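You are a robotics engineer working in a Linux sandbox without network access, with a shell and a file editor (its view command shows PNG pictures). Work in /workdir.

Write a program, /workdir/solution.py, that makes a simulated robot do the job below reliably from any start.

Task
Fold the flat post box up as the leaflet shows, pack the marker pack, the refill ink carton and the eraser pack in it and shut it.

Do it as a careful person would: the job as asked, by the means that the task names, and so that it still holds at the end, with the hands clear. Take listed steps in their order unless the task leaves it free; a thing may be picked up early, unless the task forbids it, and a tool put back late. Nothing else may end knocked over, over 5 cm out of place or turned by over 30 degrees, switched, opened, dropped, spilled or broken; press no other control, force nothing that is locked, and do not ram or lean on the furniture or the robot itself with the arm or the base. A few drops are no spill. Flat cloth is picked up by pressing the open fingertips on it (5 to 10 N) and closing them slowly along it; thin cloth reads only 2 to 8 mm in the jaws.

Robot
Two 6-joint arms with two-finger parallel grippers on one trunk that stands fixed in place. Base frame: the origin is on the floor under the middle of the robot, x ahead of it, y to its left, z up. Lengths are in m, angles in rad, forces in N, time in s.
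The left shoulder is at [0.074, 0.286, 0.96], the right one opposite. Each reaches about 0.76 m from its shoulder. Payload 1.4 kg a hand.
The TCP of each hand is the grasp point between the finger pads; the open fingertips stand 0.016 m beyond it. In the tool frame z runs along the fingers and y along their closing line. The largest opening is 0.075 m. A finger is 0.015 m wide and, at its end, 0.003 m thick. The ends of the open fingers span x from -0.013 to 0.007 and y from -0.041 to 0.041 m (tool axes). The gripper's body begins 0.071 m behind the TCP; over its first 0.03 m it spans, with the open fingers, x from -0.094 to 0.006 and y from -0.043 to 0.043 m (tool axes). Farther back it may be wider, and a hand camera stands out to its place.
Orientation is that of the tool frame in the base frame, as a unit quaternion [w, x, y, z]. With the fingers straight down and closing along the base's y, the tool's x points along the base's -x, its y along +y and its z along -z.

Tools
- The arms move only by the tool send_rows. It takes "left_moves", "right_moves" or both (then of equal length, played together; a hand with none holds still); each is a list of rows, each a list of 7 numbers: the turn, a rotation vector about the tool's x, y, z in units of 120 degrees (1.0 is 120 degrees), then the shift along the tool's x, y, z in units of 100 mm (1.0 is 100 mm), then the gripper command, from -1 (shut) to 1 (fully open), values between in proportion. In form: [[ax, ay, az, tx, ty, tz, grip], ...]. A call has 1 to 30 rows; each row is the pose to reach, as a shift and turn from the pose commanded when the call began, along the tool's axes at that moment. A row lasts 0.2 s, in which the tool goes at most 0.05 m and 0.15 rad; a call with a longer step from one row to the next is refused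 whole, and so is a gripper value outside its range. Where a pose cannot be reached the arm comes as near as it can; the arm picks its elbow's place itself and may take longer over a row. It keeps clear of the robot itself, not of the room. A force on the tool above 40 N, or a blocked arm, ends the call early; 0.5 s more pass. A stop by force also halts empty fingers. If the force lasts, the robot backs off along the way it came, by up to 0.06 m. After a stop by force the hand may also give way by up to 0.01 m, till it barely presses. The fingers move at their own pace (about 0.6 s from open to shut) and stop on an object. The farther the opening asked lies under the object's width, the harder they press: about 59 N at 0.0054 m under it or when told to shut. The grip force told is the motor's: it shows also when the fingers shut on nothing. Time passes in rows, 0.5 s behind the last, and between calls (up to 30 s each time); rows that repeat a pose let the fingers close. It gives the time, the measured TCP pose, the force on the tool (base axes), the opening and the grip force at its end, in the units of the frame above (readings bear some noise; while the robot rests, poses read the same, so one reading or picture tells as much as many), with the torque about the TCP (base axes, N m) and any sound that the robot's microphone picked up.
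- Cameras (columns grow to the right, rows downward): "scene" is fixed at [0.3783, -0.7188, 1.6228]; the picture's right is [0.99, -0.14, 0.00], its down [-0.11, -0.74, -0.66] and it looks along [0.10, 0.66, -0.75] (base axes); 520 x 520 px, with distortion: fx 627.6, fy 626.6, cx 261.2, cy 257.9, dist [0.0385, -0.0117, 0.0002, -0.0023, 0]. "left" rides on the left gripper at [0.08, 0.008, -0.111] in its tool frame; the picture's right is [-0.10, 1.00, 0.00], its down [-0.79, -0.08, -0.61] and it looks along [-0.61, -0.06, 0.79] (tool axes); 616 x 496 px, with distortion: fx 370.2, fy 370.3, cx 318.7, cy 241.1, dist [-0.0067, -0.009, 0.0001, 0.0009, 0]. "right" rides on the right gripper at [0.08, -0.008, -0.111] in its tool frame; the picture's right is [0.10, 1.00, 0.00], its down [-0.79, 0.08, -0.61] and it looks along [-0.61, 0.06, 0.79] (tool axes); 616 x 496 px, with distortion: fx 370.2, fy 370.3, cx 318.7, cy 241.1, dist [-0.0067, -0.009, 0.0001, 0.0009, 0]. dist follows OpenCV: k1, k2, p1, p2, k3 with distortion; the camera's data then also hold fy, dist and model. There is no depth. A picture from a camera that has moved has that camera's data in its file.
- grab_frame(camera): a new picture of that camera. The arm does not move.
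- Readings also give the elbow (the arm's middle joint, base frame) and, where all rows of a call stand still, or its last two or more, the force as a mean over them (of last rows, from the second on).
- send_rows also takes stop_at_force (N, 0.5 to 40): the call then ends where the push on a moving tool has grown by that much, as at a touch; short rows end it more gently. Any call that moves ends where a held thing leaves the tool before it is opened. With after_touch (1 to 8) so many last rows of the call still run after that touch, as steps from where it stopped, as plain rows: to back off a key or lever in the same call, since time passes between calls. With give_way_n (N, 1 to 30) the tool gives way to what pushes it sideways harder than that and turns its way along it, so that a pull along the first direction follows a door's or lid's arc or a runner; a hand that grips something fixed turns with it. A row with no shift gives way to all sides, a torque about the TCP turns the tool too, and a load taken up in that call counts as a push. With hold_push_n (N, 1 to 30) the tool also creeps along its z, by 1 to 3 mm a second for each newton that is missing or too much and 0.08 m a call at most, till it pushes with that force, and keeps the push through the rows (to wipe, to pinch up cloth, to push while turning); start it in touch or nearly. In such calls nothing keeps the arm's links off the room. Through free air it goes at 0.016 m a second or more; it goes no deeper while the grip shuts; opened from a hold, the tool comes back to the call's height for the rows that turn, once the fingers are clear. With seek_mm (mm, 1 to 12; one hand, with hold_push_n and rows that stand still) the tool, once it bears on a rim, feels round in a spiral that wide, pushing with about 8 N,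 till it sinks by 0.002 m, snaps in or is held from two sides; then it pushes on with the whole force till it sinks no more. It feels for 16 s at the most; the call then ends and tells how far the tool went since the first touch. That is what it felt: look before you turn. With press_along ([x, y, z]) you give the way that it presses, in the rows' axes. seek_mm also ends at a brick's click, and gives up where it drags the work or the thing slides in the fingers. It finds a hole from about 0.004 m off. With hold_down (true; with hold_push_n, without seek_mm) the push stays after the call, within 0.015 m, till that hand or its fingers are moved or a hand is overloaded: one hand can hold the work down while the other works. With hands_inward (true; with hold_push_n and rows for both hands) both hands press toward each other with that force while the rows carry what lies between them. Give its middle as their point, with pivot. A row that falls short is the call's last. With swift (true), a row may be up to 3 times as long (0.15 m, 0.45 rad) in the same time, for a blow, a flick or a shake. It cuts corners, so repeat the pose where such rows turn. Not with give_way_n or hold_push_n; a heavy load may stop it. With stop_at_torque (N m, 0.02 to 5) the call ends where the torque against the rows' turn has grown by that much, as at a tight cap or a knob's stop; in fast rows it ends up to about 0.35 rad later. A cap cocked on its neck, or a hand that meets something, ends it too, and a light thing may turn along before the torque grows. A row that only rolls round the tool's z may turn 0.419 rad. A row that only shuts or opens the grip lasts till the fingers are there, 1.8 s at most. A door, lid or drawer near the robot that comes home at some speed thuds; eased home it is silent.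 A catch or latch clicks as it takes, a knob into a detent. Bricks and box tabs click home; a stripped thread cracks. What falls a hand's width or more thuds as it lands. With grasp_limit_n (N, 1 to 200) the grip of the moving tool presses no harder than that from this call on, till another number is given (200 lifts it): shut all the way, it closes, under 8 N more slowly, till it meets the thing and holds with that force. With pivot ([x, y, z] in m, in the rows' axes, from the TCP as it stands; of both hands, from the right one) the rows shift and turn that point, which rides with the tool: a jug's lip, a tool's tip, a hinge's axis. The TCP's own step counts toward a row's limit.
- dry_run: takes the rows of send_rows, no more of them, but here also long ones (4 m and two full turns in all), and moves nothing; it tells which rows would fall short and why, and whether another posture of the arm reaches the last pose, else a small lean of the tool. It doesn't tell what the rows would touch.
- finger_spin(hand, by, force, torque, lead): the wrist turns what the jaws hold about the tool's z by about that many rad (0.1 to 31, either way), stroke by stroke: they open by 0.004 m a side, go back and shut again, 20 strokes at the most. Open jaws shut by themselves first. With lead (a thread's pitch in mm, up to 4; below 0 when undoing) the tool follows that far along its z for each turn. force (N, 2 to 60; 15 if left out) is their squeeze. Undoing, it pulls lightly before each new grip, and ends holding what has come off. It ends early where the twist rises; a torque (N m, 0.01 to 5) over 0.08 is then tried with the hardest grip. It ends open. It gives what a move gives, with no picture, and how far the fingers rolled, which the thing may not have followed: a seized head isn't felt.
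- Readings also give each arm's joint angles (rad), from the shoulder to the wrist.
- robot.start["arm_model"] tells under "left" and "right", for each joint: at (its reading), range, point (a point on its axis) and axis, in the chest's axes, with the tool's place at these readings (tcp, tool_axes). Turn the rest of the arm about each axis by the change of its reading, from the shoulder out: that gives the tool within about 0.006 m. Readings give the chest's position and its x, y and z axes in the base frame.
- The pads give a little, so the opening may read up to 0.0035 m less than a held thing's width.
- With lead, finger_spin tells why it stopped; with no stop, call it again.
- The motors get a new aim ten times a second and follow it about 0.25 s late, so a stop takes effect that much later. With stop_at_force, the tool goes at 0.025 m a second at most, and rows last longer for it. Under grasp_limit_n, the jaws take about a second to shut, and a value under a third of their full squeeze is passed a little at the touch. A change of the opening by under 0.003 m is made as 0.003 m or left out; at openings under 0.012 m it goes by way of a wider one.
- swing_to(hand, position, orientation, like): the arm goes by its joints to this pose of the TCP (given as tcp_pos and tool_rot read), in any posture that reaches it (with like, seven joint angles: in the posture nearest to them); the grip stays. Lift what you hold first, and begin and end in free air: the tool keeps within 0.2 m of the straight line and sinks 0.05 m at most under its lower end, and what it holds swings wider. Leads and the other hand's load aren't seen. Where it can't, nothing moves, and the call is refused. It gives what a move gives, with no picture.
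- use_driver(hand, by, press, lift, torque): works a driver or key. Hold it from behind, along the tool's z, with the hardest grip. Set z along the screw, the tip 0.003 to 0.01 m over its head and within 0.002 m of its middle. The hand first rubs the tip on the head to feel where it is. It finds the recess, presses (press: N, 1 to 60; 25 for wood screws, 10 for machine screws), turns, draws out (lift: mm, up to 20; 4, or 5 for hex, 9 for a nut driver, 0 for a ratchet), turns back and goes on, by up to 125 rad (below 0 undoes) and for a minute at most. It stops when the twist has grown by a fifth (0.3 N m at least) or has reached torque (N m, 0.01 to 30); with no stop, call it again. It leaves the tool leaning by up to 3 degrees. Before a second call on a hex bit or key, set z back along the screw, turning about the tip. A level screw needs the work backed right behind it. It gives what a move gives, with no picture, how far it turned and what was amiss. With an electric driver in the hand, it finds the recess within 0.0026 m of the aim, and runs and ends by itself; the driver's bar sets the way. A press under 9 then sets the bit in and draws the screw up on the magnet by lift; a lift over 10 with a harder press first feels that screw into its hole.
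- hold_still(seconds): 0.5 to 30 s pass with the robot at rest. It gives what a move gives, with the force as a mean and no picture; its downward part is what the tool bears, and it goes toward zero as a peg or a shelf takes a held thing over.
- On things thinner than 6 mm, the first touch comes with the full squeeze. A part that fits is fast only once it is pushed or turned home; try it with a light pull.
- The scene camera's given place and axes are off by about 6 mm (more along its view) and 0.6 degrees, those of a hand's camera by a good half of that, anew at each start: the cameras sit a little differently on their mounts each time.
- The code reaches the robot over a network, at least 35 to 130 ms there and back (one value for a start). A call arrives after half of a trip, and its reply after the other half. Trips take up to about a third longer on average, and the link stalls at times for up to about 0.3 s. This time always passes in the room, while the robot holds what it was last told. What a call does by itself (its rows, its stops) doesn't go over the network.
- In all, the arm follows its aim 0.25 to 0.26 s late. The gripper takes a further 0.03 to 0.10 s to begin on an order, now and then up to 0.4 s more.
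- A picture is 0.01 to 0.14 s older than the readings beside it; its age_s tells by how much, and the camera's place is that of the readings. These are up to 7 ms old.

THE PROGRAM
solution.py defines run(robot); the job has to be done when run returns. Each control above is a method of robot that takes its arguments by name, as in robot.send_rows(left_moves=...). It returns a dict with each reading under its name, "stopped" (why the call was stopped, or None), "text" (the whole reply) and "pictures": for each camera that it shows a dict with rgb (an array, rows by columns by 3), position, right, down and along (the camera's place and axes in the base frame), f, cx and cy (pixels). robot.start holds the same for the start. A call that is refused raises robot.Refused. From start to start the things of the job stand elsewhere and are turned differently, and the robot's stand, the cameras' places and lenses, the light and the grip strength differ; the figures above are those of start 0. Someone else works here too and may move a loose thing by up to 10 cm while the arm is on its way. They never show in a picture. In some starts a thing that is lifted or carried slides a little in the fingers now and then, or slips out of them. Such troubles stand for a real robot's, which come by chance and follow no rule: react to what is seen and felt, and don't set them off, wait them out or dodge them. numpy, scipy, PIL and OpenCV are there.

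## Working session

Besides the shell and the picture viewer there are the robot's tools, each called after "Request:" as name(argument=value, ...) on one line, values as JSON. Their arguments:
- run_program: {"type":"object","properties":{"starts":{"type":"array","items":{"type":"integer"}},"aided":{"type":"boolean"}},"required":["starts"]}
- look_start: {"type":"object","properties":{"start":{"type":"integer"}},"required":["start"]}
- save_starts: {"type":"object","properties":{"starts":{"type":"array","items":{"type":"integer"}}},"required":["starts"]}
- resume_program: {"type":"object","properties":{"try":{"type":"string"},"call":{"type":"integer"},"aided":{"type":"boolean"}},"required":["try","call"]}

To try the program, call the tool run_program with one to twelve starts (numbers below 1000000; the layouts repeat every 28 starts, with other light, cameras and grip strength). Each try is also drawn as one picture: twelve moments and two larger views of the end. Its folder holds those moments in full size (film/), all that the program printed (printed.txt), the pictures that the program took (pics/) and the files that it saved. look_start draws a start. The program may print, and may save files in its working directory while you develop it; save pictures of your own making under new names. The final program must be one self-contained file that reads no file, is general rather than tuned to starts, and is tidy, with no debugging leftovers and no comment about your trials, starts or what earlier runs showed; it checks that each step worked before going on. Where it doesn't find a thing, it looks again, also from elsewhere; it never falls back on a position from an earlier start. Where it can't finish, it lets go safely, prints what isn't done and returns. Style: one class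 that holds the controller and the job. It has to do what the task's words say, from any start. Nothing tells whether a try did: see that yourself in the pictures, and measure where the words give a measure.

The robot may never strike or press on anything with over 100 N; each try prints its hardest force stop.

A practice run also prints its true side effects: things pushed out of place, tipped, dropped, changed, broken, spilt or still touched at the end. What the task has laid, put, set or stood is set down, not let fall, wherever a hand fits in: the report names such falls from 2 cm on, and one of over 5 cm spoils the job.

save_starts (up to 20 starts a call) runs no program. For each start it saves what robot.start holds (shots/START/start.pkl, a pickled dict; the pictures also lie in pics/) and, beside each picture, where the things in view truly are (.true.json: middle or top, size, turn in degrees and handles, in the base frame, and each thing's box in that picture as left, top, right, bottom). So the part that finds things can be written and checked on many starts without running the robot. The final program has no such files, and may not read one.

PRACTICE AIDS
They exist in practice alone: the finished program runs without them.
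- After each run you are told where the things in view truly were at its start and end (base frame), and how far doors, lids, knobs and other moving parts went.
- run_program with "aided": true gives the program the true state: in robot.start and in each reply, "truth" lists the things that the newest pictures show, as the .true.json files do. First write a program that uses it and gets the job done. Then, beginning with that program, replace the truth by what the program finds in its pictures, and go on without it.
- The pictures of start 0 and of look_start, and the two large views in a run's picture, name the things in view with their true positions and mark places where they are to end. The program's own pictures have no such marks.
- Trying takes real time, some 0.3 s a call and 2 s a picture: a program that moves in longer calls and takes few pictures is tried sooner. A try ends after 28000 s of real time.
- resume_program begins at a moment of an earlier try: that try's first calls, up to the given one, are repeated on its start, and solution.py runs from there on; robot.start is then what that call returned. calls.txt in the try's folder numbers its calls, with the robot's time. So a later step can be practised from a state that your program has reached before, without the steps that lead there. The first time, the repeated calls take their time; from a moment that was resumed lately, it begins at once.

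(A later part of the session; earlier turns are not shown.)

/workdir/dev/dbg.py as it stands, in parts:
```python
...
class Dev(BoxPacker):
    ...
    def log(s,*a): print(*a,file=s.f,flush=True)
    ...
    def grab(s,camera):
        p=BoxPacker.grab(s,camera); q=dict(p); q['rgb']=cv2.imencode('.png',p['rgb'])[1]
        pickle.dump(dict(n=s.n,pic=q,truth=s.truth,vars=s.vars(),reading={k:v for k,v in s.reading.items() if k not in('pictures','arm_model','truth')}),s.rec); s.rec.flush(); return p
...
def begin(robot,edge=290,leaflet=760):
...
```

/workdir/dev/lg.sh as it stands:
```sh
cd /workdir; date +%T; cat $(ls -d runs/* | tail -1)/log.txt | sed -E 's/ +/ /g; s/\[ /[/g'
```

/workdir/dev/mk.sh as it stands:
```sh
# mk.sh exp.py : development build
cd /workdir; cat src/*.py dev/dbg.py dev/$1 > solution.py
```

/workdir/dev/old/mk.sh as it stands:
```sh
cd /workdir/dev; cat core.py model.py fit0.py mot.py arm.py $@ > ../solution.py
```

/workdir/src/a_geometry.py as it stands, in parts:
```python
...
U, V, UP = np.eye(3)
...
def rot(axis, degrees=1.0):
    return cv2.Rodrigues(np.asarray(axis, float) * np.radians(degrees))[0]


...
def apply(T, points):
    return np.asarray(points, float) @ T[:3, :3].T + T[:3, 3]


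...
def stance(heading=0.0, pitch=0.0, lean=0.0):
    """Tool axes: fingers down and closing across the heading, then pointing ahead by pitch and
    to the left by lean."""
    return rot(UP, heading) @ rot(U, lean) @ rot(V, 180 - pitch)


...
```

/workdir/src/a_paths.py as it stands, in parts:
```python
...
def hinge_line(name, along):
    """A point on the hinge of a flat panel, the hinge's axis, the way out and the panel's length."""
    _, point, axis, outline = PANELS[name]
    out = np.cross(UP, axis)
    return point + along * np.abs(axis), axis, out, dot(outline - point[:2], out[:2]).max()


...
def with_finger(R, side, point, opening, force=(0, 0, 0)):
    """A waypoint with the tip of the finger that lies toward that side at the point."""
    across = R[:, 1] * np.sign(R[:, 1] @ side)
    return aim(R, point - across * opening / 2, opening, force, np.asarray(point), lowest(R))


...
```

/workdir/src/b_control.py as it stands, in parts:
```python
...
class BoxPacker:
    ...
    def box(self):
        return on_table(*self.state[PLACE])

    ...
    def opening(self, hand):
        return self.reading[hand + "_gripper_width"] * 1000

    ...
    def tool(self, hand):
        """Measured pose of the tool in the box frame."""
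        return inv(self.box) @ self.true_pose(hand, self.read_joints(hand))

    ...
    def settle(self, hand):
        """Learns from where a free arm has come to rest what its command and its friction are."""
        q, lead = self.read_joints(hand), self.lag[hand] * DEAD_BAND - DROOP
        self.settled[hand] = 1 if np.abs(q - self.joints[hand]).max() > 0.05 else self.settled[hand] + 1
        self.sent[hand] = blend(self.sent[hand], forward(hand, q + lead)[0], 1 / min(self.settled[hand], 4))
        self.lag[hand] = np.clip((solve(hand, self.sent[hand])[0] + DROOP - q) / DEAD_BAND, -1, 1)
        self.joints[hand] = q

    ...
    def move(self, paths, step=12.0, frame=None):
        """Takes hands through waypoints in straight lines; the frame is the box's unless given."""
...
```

Request:
resume_program(try="024_start0", call=10, aided=true)

```text
start 0: the program ran to its end; ended at 27 s after 4 calls; force stops 0; side effects: post box is still touched; picture: runs/027_start0/film.png
truly, at the start (base frame, m): flat post box middle [0.441, 0.028, 0.741], turned -80.0 degrees; marker pack middle [0.481, -0.239, 0.758], turned 106.0 degrees; flat post box inside top [0.442, 0.029, 0.743], turned -80.0 degrees; refill ink carton middle [0.568, -0.238, 0.76], turned 99.0 degrees; eraser pack middle [0.639, -0.19, 0.757], turned 111.0 degrees; flat post box inner wall middle [0.303, 0.005, 0.741], turned to -0.0 degrees (shut 90.0, open 0.0); flat post box wall top middle [0.329, 0.009, 0.741], turned to -0.0 degrees (shut 90.0, open 0.0); flat post box front wall middle [0.356, 0.014, 0.741], turned to -0.0 degrees (shut 90.0, open 0.0); flat post box left front ear middle [0.335, 0.128, 0.741], turned to -0.0 degrees (shut 90.0, open 0.0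); flat post box right front ear middle [0.374, -0.1, 0.741], turned to -0.0 degrees (shut 90.0, open 0.0); flat post box left side middle [0.421, 0.142, 0.741], turned to 0.0 degrees (shut 90.0, open 0.0); flat post box right side middle [0.46, -0.086, 0.741], turned to 0.0 degrees (shut 90.0, open 0.0); flat post box back wall middle [0.525, 0.043, 0.741], turned to -0.0 degrees (shut 90.0, open 0.0); flat post box left back ear middle [0.505, 0.156, 0.741], turned to 0.0 degrees (shut 90.0, open 0.0); flat post box right back ear middle [0.544, -0.071, 0.741], turned to 0.0 degrees (shut 90.0, open 0.0); flat post box lid middle [0.605, 0.056, 0.741], turned to -0.0 degrees (shut 90.0, open 0.0)
truly, at the end (base frame, m): flat post box middle [0.441, 0.029, 0.741], turned -80.0 degrees; marker pack middle [0.481, -0.239, 0.758], turned 106.0 degrees; flat post box inside top [0.442, 0.029, 0.743], turned -80.0 degrees; refill ink carton middle [0.568, -0.238, 0.76], turned 99.0 degrees; eraser pack middle [0.639, -0.19, 0.757], turned 111.0 degrees; flat post box left side middle [0.421, 0.143, 0.742], turned to 0.1 degrees (shut 90.0, open 0.0); flat post box front wall middle [0.356, 0.014, 0.741], turned to 0.0 degrees (shut 90.0, open 0.0); flat post box wall top middle [0.329, 0.01, 0.742], turned to -0.0 degrees (shut 90.0, open 0.0); flat post box left front ear middle [0.335, 0.128, 0.742], turned to 0.0 degrees (shut 90.0, open 0.0); flat post box left back ear middle [0.505, 0.157, 0.742], turned to 0.0 degrees (shut 90.0, open 0.0); flat post box inner wall middle [0.303, 0.005, 0.742], turned to -0.0 degrees (shut 90.0, open 0.0); flat post box right side middle [0.46, -0.085, 0.742], turned to 0.0 degrees (shut 90.0, open 0.0); flat post box right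 front ear middle [0.374, -0.1, 0.742], turned to 0.0 degrees (shut 90.0, open 0.0); flat post box back wall middle [0.525, 0.043, 0.741], turned to 0.0 degrees (shut 90.0, open 0.0); flat post box right back ear middle [0.544, -0.071, 0.742], turned to 0.0 degrees (shut 90.0, open 0.0); flat post box left lid wing middle [0.59, 0.16, 0.742], turned to 0.0 degrees (shut 90.0, open 0.0)
truly, parts that move: flat post box inner wall turns from 90 (shut) to 0 (open) degrees: -0 at the start, -0 to -0 on the way, -0 at the end; flat post box wall top turns from 90 (shut) to 0 (open) degrees: -0 at the start, -0 to -0 on the way, -0 at the end; flat post box front wall turns from 90 (shut) to 0 (open) degrees: -0 at the start, -0 to -0 on the way, 0 at the end; flat post box left front ear turns from 90 (shut) to 0 (open) degrees: -0 at the start, -0 to -0 on the way, 0 at the end; flat post box right front ear turns from 90 (shut) to 0 (open) degrees: -0 at the start, -0 to -0 on the way, 0 at the end; flat post box left side turns from 90 (shut) to 0 (open) degrees: 0 at the start, 0 to 0.1 on the way, 0.1 at the end; flat post box right side turns from 90 (shut) to 0 (open) degrees: 0 at the start, 0 to 0 on the way, 0 at the end; flat post box back wall turns from 90 (shut) to 0 (open) degrees: -0 at the start, -0 to -0 on the way, 0 at the end
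```

```bash
cd /workdir; sh dev/lg.sh | cut -c1-140
```

```text
12:12:14
resumed 024_start0 10
12 prise l [-21.3 63.2 39.1] F [-3 1 -2] w26/0N [441. 28. 10.] 
14 ease l [1. 131.4 18.7] F [4 -1 -1] w26/0N [441. 29. 10.] 
```

```bash
cd /workdir && cat > dev/y.py <<'E'
def run(robot):
    b=begin(robot); h='left'
    hinge,axis,out,L=hinge_line('left side',0)
    for lean,push in ((22,10),(22,16),(22,21),(10,10),(10,16),(10,21),(0,10),(0,16),(0,22)):
        R=rot(axis,-lean)@stance(0)
        def W(angle,short,push=0,lift=0,height=0):
            Q=rot(axis,angle); return with_finger(R,out,hinge+35*U+Q@(out*(L-short)-UP*1.4)+UP*height,26 if lean else 0,Q@(UP*lift-out*push))
        b.move({h:[W(0,-8,height=25)]}); b.settle(h); o=[]
        for path in ([W(0,-4,height=3),W(0,-4,0,-7)],[W(0,1,push,-7)],[W(0,1,push,-1)],[W(8,1,push,2)],[W(14,1,push,3.5)]):
            b.move({h:path}); b.grab('scene'); T=b.tool(h); t=apply(T,[0,b.opening(h)/2,16]); F=np.array(b.reading[h+'_force'])@b.box[:3,:3]
            o.append('(%.1f,%.1f) %d° F%d,%d a=%.0f|'%(t[1]-139.8,t[2],np.degrees(np.arcsin(-T[1,2])),F[1],F[2],b.ta['left side']))
        b.log(lean,push,*o,b.tp)
        b.move({h:[W(8,1,4),W(8,-8),W(0,-8,height=25)]})
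E
sh dev/mk.sh y.py
```

```text
(no output)
```

Request:
resume_program(try="024_start0", call=10, aided=true)

```text
start 0: the program ran to its end; ended at 100 s after 108 calls; force stops 1, the hardest at 40 N; side effects: goods board was pushed out of place; picture: runs/028_start0/film.png
truly, at the start (base frame, m): flat post box middle [0.441, 0.028, 0.741], turned -80.0 degrees; marker pack middle [0.481, -0.239, 0.758], turned 106.0 degrees; flat post box inside top [0.442, 0.029, 0.743], turned -80.0 degrees; refill ink carton middle [0.568, -0.238, 0.76], turned 99.0 degrees; eraser pack middle [0.639, -0.19, 0.757], turned 111.0 degrees; flat post box inner wall middle [0.303, 0.005, 0.741], turned to -0.0 degrees (shut 90.0, open 0.0); flat post box wall top middle [0.329, 0.009, 0.741], turned to -0.0 degrees (shut 90.0, open 0.0); flat post box front wall middle [0.356, 0.014, 0.741], turned to -0.0 degrees (shut 90.0, open 0.0); flat post box left front ear middle [0.335, 0.128, 0.741], turned to -0.0 degrees (shut 90.0, open 0.0); flat post box right front ear middle [0.374, -0.1, 0.741], turned to -0.0 degrees (shut 90.0, open 0.0); flat post box left side middle [0.421, 0.142, 0.741], turned to 0.0 degrees (shut 90.0, open 0.0); flat post box right side middle [0.46, -0.086, 0.741], turned to 0.0 degrees (shut 90.0, open 0.0); flat post box back wall middle [0.525, 0.043, 0.741], turned to -0.0 degrees (shut 90.0, open 0.0); flat post box left back ear middle [0.505, 0.156, 0.741], turned to 0.0 degrees (shut 90.0, open 0.0); flat post box right back ear middle [0.544, -0.071, 0.741], turned to 0.0 degrees (shut 90.0, open 0.0); flat post box lid middle [0.605, 0.056, 0.741], turned to -0.0 degrees (shut 90.0, open 0.0)
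truly, at the end (base frame, m): flat post box middle [0.449, -0.054, 0.742], turned -76.0 degrees; marker pack middle [0.496, -0.289, 0.758], turned 107.0 degrees; flat post box inside top [0.451, -0.053, 0.743], turned -76.0 degrees; refill ink carton middle [0.583, -0.287, 0.76], turned 100.0 degrees; eraser pack middle [0.652, -0.237, 0.757], turned 112.0 degrees; flat post box left side middle [0.421, 0.058, 0.747], turned to 12.3 degrees (shut 90.0, open 0.0); flat post box left front ear middle [0.336, 0.036, 0.747], turned to 0.0 degrees (shut 90.0, open 0.0); flat post box front wall middle [0.366, -0.075, 0.742], turned to 0.1 degrees (shut 90.0, open 0.0); flat post box wall top middle [0.34, -0.082, 0.742], turned to -0.0 degrees (shut 90.0, open 0.0); flat post box left back ear middle [0.503, 0.079, 0.747], turned to 0.0 degrees (shut 90.0, open 0.0); flat post box back wall middle [0.532, -0.032, 0.742], turned to -0.1 degrees (shut 90.0, open 0.0); flat post box inner wall middle [0.314, -0.088, 0.742], turned to -0.0 degrees (shut 90.0, open 0.0); flat post box left lid wing middle [0.587, 0.09, 0.742], turned to 0.0 degrees (shut 90.0, open 0.0); flat post box right side middle [0.478, -0.166, 0.742], turned to 0.2 degrees (shut 90.0, open 0.0); flat post box right front ear middle [0.393, -0.187, 0.742], turned to 0.1 degrees (shut 90.0, open 0.0); flat post box lid middle [0.61, -0.012, 0.742], turned to 0.1 degrees (shut 90.0, open 0.0)
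truly, parts that move: flat post box inner wall turns from 90 (shut) to 0 (open) degrees: -0 at the start, -0 to -0 on the way, -0 at the end; flat post box wall top turns from 90 (shut) to 0 (open) degrees: -0 at the start, -0 to -0 on the way, -0 at the end; flat post box front wall turns from 90 (shut) to 0 (open) degrees: -0 at the start, -0 to 0.1 on the way, 0.1 at the end; flat post box left front ear turns from 90 (shut) to 0 (open) degrees: -0 at the start, -0 to -0 on the way, 0 at the end; flat post box right front ear turns from 90 (shut) to 0 (open) degrees: -0 at the start, -0 to 0.1 on the way, 0.1 at the end; flat post box left side turns from 90 (shut) to 0 (open) degrees: 0 at the start, 0 to 33.1 on the way, 12.3 at the end; flat post box right side turns from 90 (shut) to 0 (open) degrees: 0 at the start, 0 to 0.2 on the way, 0.2 at the end; flat post box back wall turns from 90 (shut) to 0 (open) degrees: -0 at the start, -0.1 to -0 on the way, -0.1 at the end
```

```bash
cd /workdir; sh dev/lg.sh | cut -c1-200
```

```text
12:15:06
resumed 024_start0 10
22 10 (3.7,2.8) 22° F3,10 a=0| (-2.6,3.9) 22° F9,7 a=-0| (-3.6,4.5) 22° F10,2 a=0| (-3.5,8.2) 21° F9,-5 a=5| (-28.9,23.9) 25° F0,-3 a=0| [440.7 28.6 9.8]
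22 16 (6.4,2.7) 21° F0,11 a=0| (-4.7,4.4) 21° F14,8 a=-0| (-4.3,4.4) 20° F11,1 a=0| (-4.8,8.9) 20° F10,-5 a=4| (-5.6,13.5) 20° F11,-4 a=10| [441. 28.5 9.6]
22 21 (5.3,2.3) 21° F1,11 a=0| (-5.8,4.2) 21° F18,7 a=0| (-6.1,5.5) 21° F17,1 a=0| (-6.4,10.3) 21° F17,-3 a=6| (-81.2,38.0) 32° F-3,-3 a=0| [441.6 27.3 9. ]
10 10 (4.4,2.4) 10° F0,10 a=0| (-4.7,3.2) 10° F10,7 a=0| (-5.0,3.9) 10° F9,1 a=1| (-5.6,9.4) 9° F4,-5 a=6| (-6.2,15.4) 9° F9,-3 a=14| [441.8 27.4 9.1]
10 16 (3.0,2.5) 10° F1,11 a=0| (-6.2,3.4) 9° F15,7 a=-0| (-6.5,4.1) 9° F13,0 a=0| (-7.0,9.9) 9° F10,-4 a=7| (-7.9,16.0) 9° F12,-3 a=14| [441.9 27.3 8.9]
10 21 (3.6,2.5) 10° F1,10 a=1| (-7.9,3.6) 9° F14,3 a=0| (-8.0,3.8) 9° F18,0 a=1| (-8.4,11.7) 9° F14,-3 a=9| (-10.4,19.6) 9° F18,0 a=21| [442. 27.3 8.9]
0 10 (3.6,1.7) 0° F3,9 a=7| (-2.2,2.6) 0° F11,7 a=7| (-2.1,2.8) 0° F10,2 a=7| (-3.8,10.9) 0° F4,-4 a=15| (-5.4,17.2) 0° F8,-3 a=23| [442. 27.3 8.9]
0 16 (3.4,1.9) 0° F0,10 a=7| (-4.1,2.5) 0° F18,6 a=7| (-3.8,4.1) 0° F14,1 a=8| (-7.0,16.4) 0° F9,-2 a=22| (-10.4,24.1) 0° F11,-1 a=33| [442.1 27.4 8.9]
 ## 108 ['stopped in row 4 (left hand): the force on the tool passed its limit at 40 N (the readings are from after the stop); the commanded pose is now the mea'] 
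0 22 (3.2,3.4) 0° F0,0 a=13| (-78.4,5.8) 10° F7,2 a=13| (-79.7,10.0) 10° F0,-2 a=18| (-82.5,22.0) 11° F2,-2 a=25| (-83.4,24.9) 11° F5,-3 a=27| [449.2 -53.6 14.6]
```

```bash
cd /workdir && ls && wc -l src/*.py && cat src/a_geometry.py
```

```text
bak
dev
pics
runs
shots
solution.py
src
start0
v
  320 src/a_geometry.py
   93 src/a_paths.py
  221 src/b_control.py
  183 src/c_vision.py
  132 src/c_zplan.py
   56 src/d_fold.py
 1005 total
"""Folds a flat post box, packs three goods in it and shuts it.

Lengths are in mm, hinge angles in degrees, joint angles in rad and forces in N. The box frame
has its origin on the table under the middle of the base: u runs toward the lid, v to the left.
"""
from collections import namedtuple

import cv2
import numpy as np
from scipy.optimize import least_squares
from scipy.spatial.transform import Rotation

U, V, UP = np.eye(3)
TABLE = 740.0


# ---------------------------------------------------------------- rigid motions

def unit(v):
    return v / np.linalg.norm(v, axis=-1, keepdims=True)


def dot(a, b):
    return (a * b).sum(-1)


def rot(axis, degrees=1.0):
    return cv2.Rodrigues(np.asarray(axis, float) * np.radians(degrees))[0]


def turn_of(R):
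    """Rotation vector in degrees."""
    return np.degrees(Rotation.from_matrix(R[:3, :3]).as_rotvec())


def pose(R=np.eye(3), p=(0, 0, 0)):
    T = np.eye(4)
    T[:3, :3], T[:3, 3] = R, p
    return T


def inv(T):
    return pose(T[:3, :3].T, -T[:3, :3].T @ T[:3, 3])


def apply(T, points):
    return np.asarray(points, float) @ T[:3, :3].T + T[:3, 3]


def about(point, axis, degrees):
    R = rot(axis, degrees)
    return pose(R, point - R @ point)


def blend(A, B, share):
    return pose(A[:3, :3] @ rot(turn_of(inv(A) @ B), share), A[:3, 3] + (B - A)[:3, 3] * share)


def on_table(x, y, heading):
    return pose(rot(UP, heading), (x, y, TABLE))


def wrap(degrees):
    return (degrees + 180) % 360 - 180


# ---------------------------------------------------------------- the arms

SIDE = {"left": 1, "right": -1}
OTHER = {"left": "right", "right": "left"}
LOWEST = np.array([-2.58, -1.536, 0.035, -1.536, 0.035, -2.059])
HIGHEST = np.array([3.02, 2.059, 3.054, 1.536, 3.107, 2.059])
PARKED = np.array([-0.85, 0.15, 1.65, 1.2, 1.57, 0.0])
STIFFNESS = np.array([75, 75, 75, 36, 15, 11]) * 1000.0  # N mm / rad
DEAD_BAND = np.array([4.4, 16, 8.5, 10, 10.5, 7.5]) / 1000  # friction, as joint lag
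DROOP = np.array([0, 2.5, 1, 0, 0, 0]) / 1000
OPEN = 75.0
TIP = 16.0  # the fingertips lie this far beyond the TCP
TOE, HEEL = 7.0, -6.0  # ends of the flat fingertip along the tool's x
FINGER = np.array([(-31, 0, -19), (HEEL, 0, TIP), (TOE, 0, TIP), (TOE, 2.7, TIP), (TOE, 7.5, -11),
                   (TOE, 21.7, -45)])  # outline as the hand's own camera sees it
FINGER_BALLS = np.array([(0, 0, 2, 14), (-15, 0, -24, 24), (-55, 0, -48, 26), (-8, 0, -52, 24),
                         (-84, 0, -52, 18)], float)
BODY_BALLS = np.array([(-20, 0, -82, 40), (-68, 0, -82, 40), (-44, 0, -122, 33), (-44, 0, -166, 40),
                       (85, 0, -120, 22), (35, 0, -115, 14)], float)
LINK_RADII = np.array([38, 45, 42, 42, 48, 55, 45], float)
PLATFORM = np.array([(-20, 0, 878), (150, 400, 25)], float)  # middle and half size


def solve(hand, T, offsets=0.0):
    """Joint angles for tool poses, their distance from the limits, and points along the links."""
    s, x, z = SIDE[hand], T[..., :3, 0], T[..., :3, 2]
    base, upper, fore = np.array([60, 300 * s, 960.0]), 264.0, 252.24
    wrist = T[..., :3, 3] - 166.3 * z - 44 * x
    out = unit((wrist - base) * [1, 1, 0])

    def ray(angle):
        return out * np.sin(angle)[..., None] + UP * np.cos(angle)[..., None]

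    pitch = np.arctan2(-z[..., 2], dot(z, out))
    far = dot(wrist - base, out) - 20 - 74 * np.cos(pitch)
    high = wrist[..., 2] - base[2] + 74 * np.sin(pitch)
    span = np.hypot(far, high)
    lift = np.arctan2(far, high) - np.arccos(
        np.clip((upper ** 2 + span ** 2 - fore ** 2) / (2 * upper * span), -1, 1))
    bend = np.arccos(np.clip((span ** 2 - upper ** 2 - fore ** 2) / (2 * upper * fore), -1, 1))
    slope = lift + bend + 0.24017 - np.pi / 2
    q = np.stack([-s * np.arctan2(out[..., 1], out[..., 0]), lift, bend + 0.24017, pitch - slope,
                  np.pi / 2 + s * np.arcsin(np.clip(dot(z, np.cross(UP, out)), -1, 1)),
                  -s * np.arctan2(dot(np.cross(x, ray(pitch)), z), -dot(x, ray(pitch)))], -1)
    margin = np.minimum(np.minimum(q - offsets - LOWEST, HIGHEST - q + offsets).min(-1),
                        (upper + fore - 6 - span) / 180)
    elbow, joint = base + 20 * out + upper * ray(lift), wrist - 74 * ray(pitch + np.pi / 2)
    forearm = [joint + (elbow + 60 * ray(slope) - joint) * f for f in (0, 0.25, 0.5, 0.75)]
    links = [wrist + 60 * ray(pitch), *forearm, elbow, elbow - upper / 2 * ray(lift)]
    return q, margin, np.stack(links, -2)


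def forward(hand, q):
    """Tool pose and Jacobian at these joint angles."""
    s, T, points, axes = SIDE[hand], np.eye(4), [], []
    places = [(60, 960), (80, 960), (80, 1224), (325, 1284), (399, 1284), (434.3, 1284)]
    angles = np.degrees(q) - [0, 0, 90, 0, 90, 0]
    for (x, z), axis, angle in zip(places, (-s * UP, V, V, V, s * UP, -s * U), angles):
        point = np.array([x, 300 * s, z])
        points.append(apply(T, point))
        axes.append(T[:3, :3] @ axis)
        T = T @ about(point, axis, angle)
    T = T @ pose(rot(V, 90), (565.3, 300 * s, 1240))
    return T, np.hstack([np.cross(axes, T[:3, 3] - points), axes]).T


def arm_balls(hand, T, opening, offsets=0.0):
    """Joint margin and balls (x, y, z, radius) that cover the fingers, the hand and the arm."""
    _, margin, links = solve(hand, T, offsets)
    half = np.array([0, opening / 2, 0, 0])
    local = np.vstack([FINGER_BALLS + half, FINGER_BALLS - half, BODY_BALLS])
    middles = np.einsum("...ij,nj->...ni", T[..., :3, :3], local[:, :3]) + T[..., None, :3, 3]
    middles = np.concatenate([middles, links], -2)
    radii = np.broadcast_to(np.r_[local[:, 3], LINK_RADII], middles.shape[:-1])
    return margin, np.concatenate([middles, radii[..., None]], -1)


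def gap(a, b):
    """Smallest distance between two sets of balls."""
    a, b = a[..., :, None, :], b[..., None, :, :]
    apart = np.linalg.norm(a[..., :3] - b[..., :3], axis=-1) - a[..., 3] - b[..., 3]
    return apart.min((-1, -2), initial=1000)


def stance(heading=0.0, pitch=0.0, lean=0.0):
    """Tool axes: fingers down and closing across the heading, then pointing ahead by pitch and
    to the left by lean."""
    return rot(UP, heading) @ rot(U, lean) @ rot(V, 180 - pitch)


def aim(R, point, opening, force=(0, 0, 0), at=None, lead=0.0):
    """A waypoint: the middle between the fingertips (or a spot that much nearer to their toes) is
    at the point and exerts the force, there or at another point."""
    T = pose(R, point - R @ [lead, 0, TIP])
    return T, np.r_[opening, force, np.cross((point if at is None else at) - T[:3, 3], force)]


def lowest(R):
    """Where the fingertip is lowest, between heel and toe."""
    return np.clip(-60 * R[2, 0], HEEL / 2, TOE)


def shifted(waypoint, shift=(0, 0, 0), opening=None):
    """The same waypoint moved along, without its force."""
    T, effort = waypoint
    return pose(p=shift) @ T, np.r_[effort[0] if opening is None else opening, np.zeros(6)]


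# ---------------------------------------------------------------- the box

CARD = 2.8


def cut_blank():
    """Name -> parent, point on the hinge, hinge axis and flat outline of each panel."""
    def mirror(points):
        return [(u, -v) for u, v in points[::-1]]

    def strip(parent, u, axis, *half):
        return parent, np.array([u, 0, CARD / 2]), axis, [*half, *mirror(half)]

    panels = {"base": strip(None, 0, V, (61.6, 91.5), (-61.6, 91.5)),
              "front": strip("base", -61.6, V, (-61.6, 92.8), (-109.6, 92.8)),
              "top": strip("front", -109.6, V, (-109.6, 89.2), (-116.5, 89.2)),
              "inner": strip("top", -116.5, V, (-116.5, 89.2), (-163.7, 86.3)),
              "back": strip("base", 61.6, -V, (109.6, 92), (61.6, 92)),
              "lid": strip("back", 109.6, -V, (222.8, 87.5), (109.6, 87.5)),
              "flap": strip("lid", 222.8, -V, (262.8, 71), (222.8, 82.5))}
    side = [(58.2, 91.5), (58.2, 139.8), (-58.3, 139.8), (-58.3, 91.5)]
    front_ear = [(-58.3, 94.6), (-58.3, 138.3), (-99.5, 138.3), (-119.3, 127.5), (-119.3, 94.6)]
    back_ear = [(113.5, 94.6), (113.5, 127.5), (94.5, 138.3), (58.2, 138.3), (58.2, 94.6)]
    wing = [(215.7, 87.5), (201, 127.6), (158, 127.6), (135, 114), (122, 103), (117.3, 95.5),
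            (115.3, 87.5)]
    for which, s in SIDE.items():
        for name, parent, u, v, axis, outline in (
                ("side", "base", 0, 91.5, s * U, side),
                ("front ear", which + " side", -58.3, 91.5, V, front_ear),
                ("back ear", which + " side", 58.2, 91.5, -V, back_ear),
                ("wing", "lid", 175, 86.8, s * U, wing)):
            panels[f"{which} {name}"] = (parent, np.array([u, v * s, CARD / 2]), axis,
                                         outline if s > 0 else mirror(outline))
    return panels


PANELS = cut_blank()
NAMES = list(PANELS)
HINGES = NAMES[1:]


def carries(hinge, panel):
    return panel is not None and (panel == hinge or carries(hinge, PANELS[panel][0]))


CARRIED = np.array([[carries(hinge, panel) for hinge in HINGES] for panel in NAMES])


def sample_edges():
    """Rows of panel number, u, v, outward direction and 'is a cut' along all edges of the blank."""
    def ring(points):
        return list(zip(points, points[1:] + points[:1]))

    edges = []
    for name, (_, _, _, outline) in PANELS.items():
        creases = [PANELS[h][1:3] for h in HINGES if name in (h, PANELS[h][0])]
        for a, b in ring(outline):
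            cut = not any(max(abs(np.cross([*end, 0] - point, axis)[2]) for end in (a, b)) < 1
                          for point, axis in creases)
            if name == "inner" and cut and a[0] == b[0]:
                edges += [(name, (a[0] - tab, v), (a[0] - tab, w), True) for v, w, tab in (
                    (86, 68, 0), (65, 35, 2.7), (32, -32, 0), (-35, -65, 2.7), (-68, -86, 0))]
            else:
                edges.append((name, a, b, cut))
    for v, w in ((32, 68.7), (-68.7, -32)):
        slot = [(-58.3, v), (-58.3, w), (-53.3, w), (-53.3, v)]
        edges += [("base", a, b, True) for a, b in ring(slot)]
    rows = []
    for name, a, b, cut in edges:
        way = np.subtract(b, a)
        count = max(1, int(np.linalg.norm(way) / 4))
        rows += [(NAMES.index(name), *(a + way * f), unit(way)[1], -unit(way)[0], cut)
                 for f in (np.arange(count) + 0.5) / count]
    return np.array(rows)


EDGES = sample_edges()


def panel_poses(angles):
    """Poses of all panels in the box frame."""
    poses = {"base": np.eye(4)}
    for name, angle in zip(HINGES, angles):
        parent, point, axis, _ = PANELS[name]
        poses[name] = poses[parent] @ about(point, axis, angle)
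    return np.array(list(poses.values()))


def visible_cuts(poses, eye):
    """Points on the cut edges that the eye sees, the edges' directions, the outward directions
    and the panel numbers."""
    rows = EDGES[EDGES[:, 5] > 0]
    panel = rows[:, 0].astype(int)
    eyes = np.array([apply(inv(T), eye) for T in poses])
    face = np.where(eyes[panel, 2] > CARD / 2, CARD, 0)
    points = np.einsum("nij,nj->ni", poses[panel, :3], np.c_[rows[:, 1:3], face, np.ones(len(rows))])
    outward = np.einsum("nij,nj->ni", poses[panel, :3, :2], rows[:, 3:5])
    seen = np.ones(len(rows), bool)
    for i, name in enumerate(NAMES):
        local, corners = apply(inv(poses[i]), points), np.array(PANELS[name][3], float)
        normals = unit(np.roll(corners, -1, 0) - corners)[:, ::-1] * [1, -1]
        for z in (0, CARD):
            share = (z - local[:, 2]) / (eyes[i, 2] - local[:, 2] + 1e-9)
            hit = local[:, :2] + share[:, None] * (eyes[i, :2] - local[:, :2])
            inside = (hit @ normals.T - dot(corners, normals)).max(1) < 0.5
            seen &= ~(inside & (share > 0.004) & (share < 1) & (panel != i))
    along = np.cross(poses[panel, :3, 2], outward)
    return points[seen], along[seen], outward[seen], panel[seen]


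# ---------------------------------------------------------------- pictures

def told_pose(picture):
    a, _, b = np.linalg.svd(np.column_stack([picture[k] for k in ("right", "down", "along")]))
    return pose(a @ b, np.array(picture["position"]) * 1000)


def project(picture, camera, points):
    """Pixels of points; far outside the picture for points that the camera can't see."""
    local = apply(inv(camera), points)
    depth = np.maximum(local[..., 2], 1)
    x, y = local[..., 0] / depth + 100 * (depth < 20), local[..., 1] / depth
    k1, k2, p1, p2, _ = picture["dist"]
    r2 = np.minimum(x * x + y * y, 2)
    gain = 1 + k1 * r2 + k2 * r2 * r2 + 2 * np.clip(p1 * y + p2 * x, -0.1, 0.1)
    return np.stack([(x * gain + p2 * r2) * picture["f"] + picture["cx"],
                     (y * gain + p1 * r2) * picture["fy"] + picture["cy"]], -1)


def sample(image, pixels):
    """Values of an image at a grid of pixels; zero outside."""
    return cv2.remap(image, np.clip(pixels, -9, 9999).astype("f4"), None, cv2.INTER_LINEAR)


def edge_normals(picture, camera, points, along):
    pixels = project(picture, camera, points)
    return pixels, unit(project(picture, camera, points + along) - pixels + 1e-9)[:, ::-1] * [1, -1]


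def edge_strength(inside, outside):
    """How much two sets of features (see BoxPacker.features) look like the rim of a card face."""
    step = np.linalg.norm(inside[..., :3] - outside[..., :3], axis=-1)
    weight = np.minimum(inside[..., 4], outside[..., 4])
    return step * weight * (1 - 0.5 * outside[..., 3] * (outside[..., 0] > inside[..., 0]))
```

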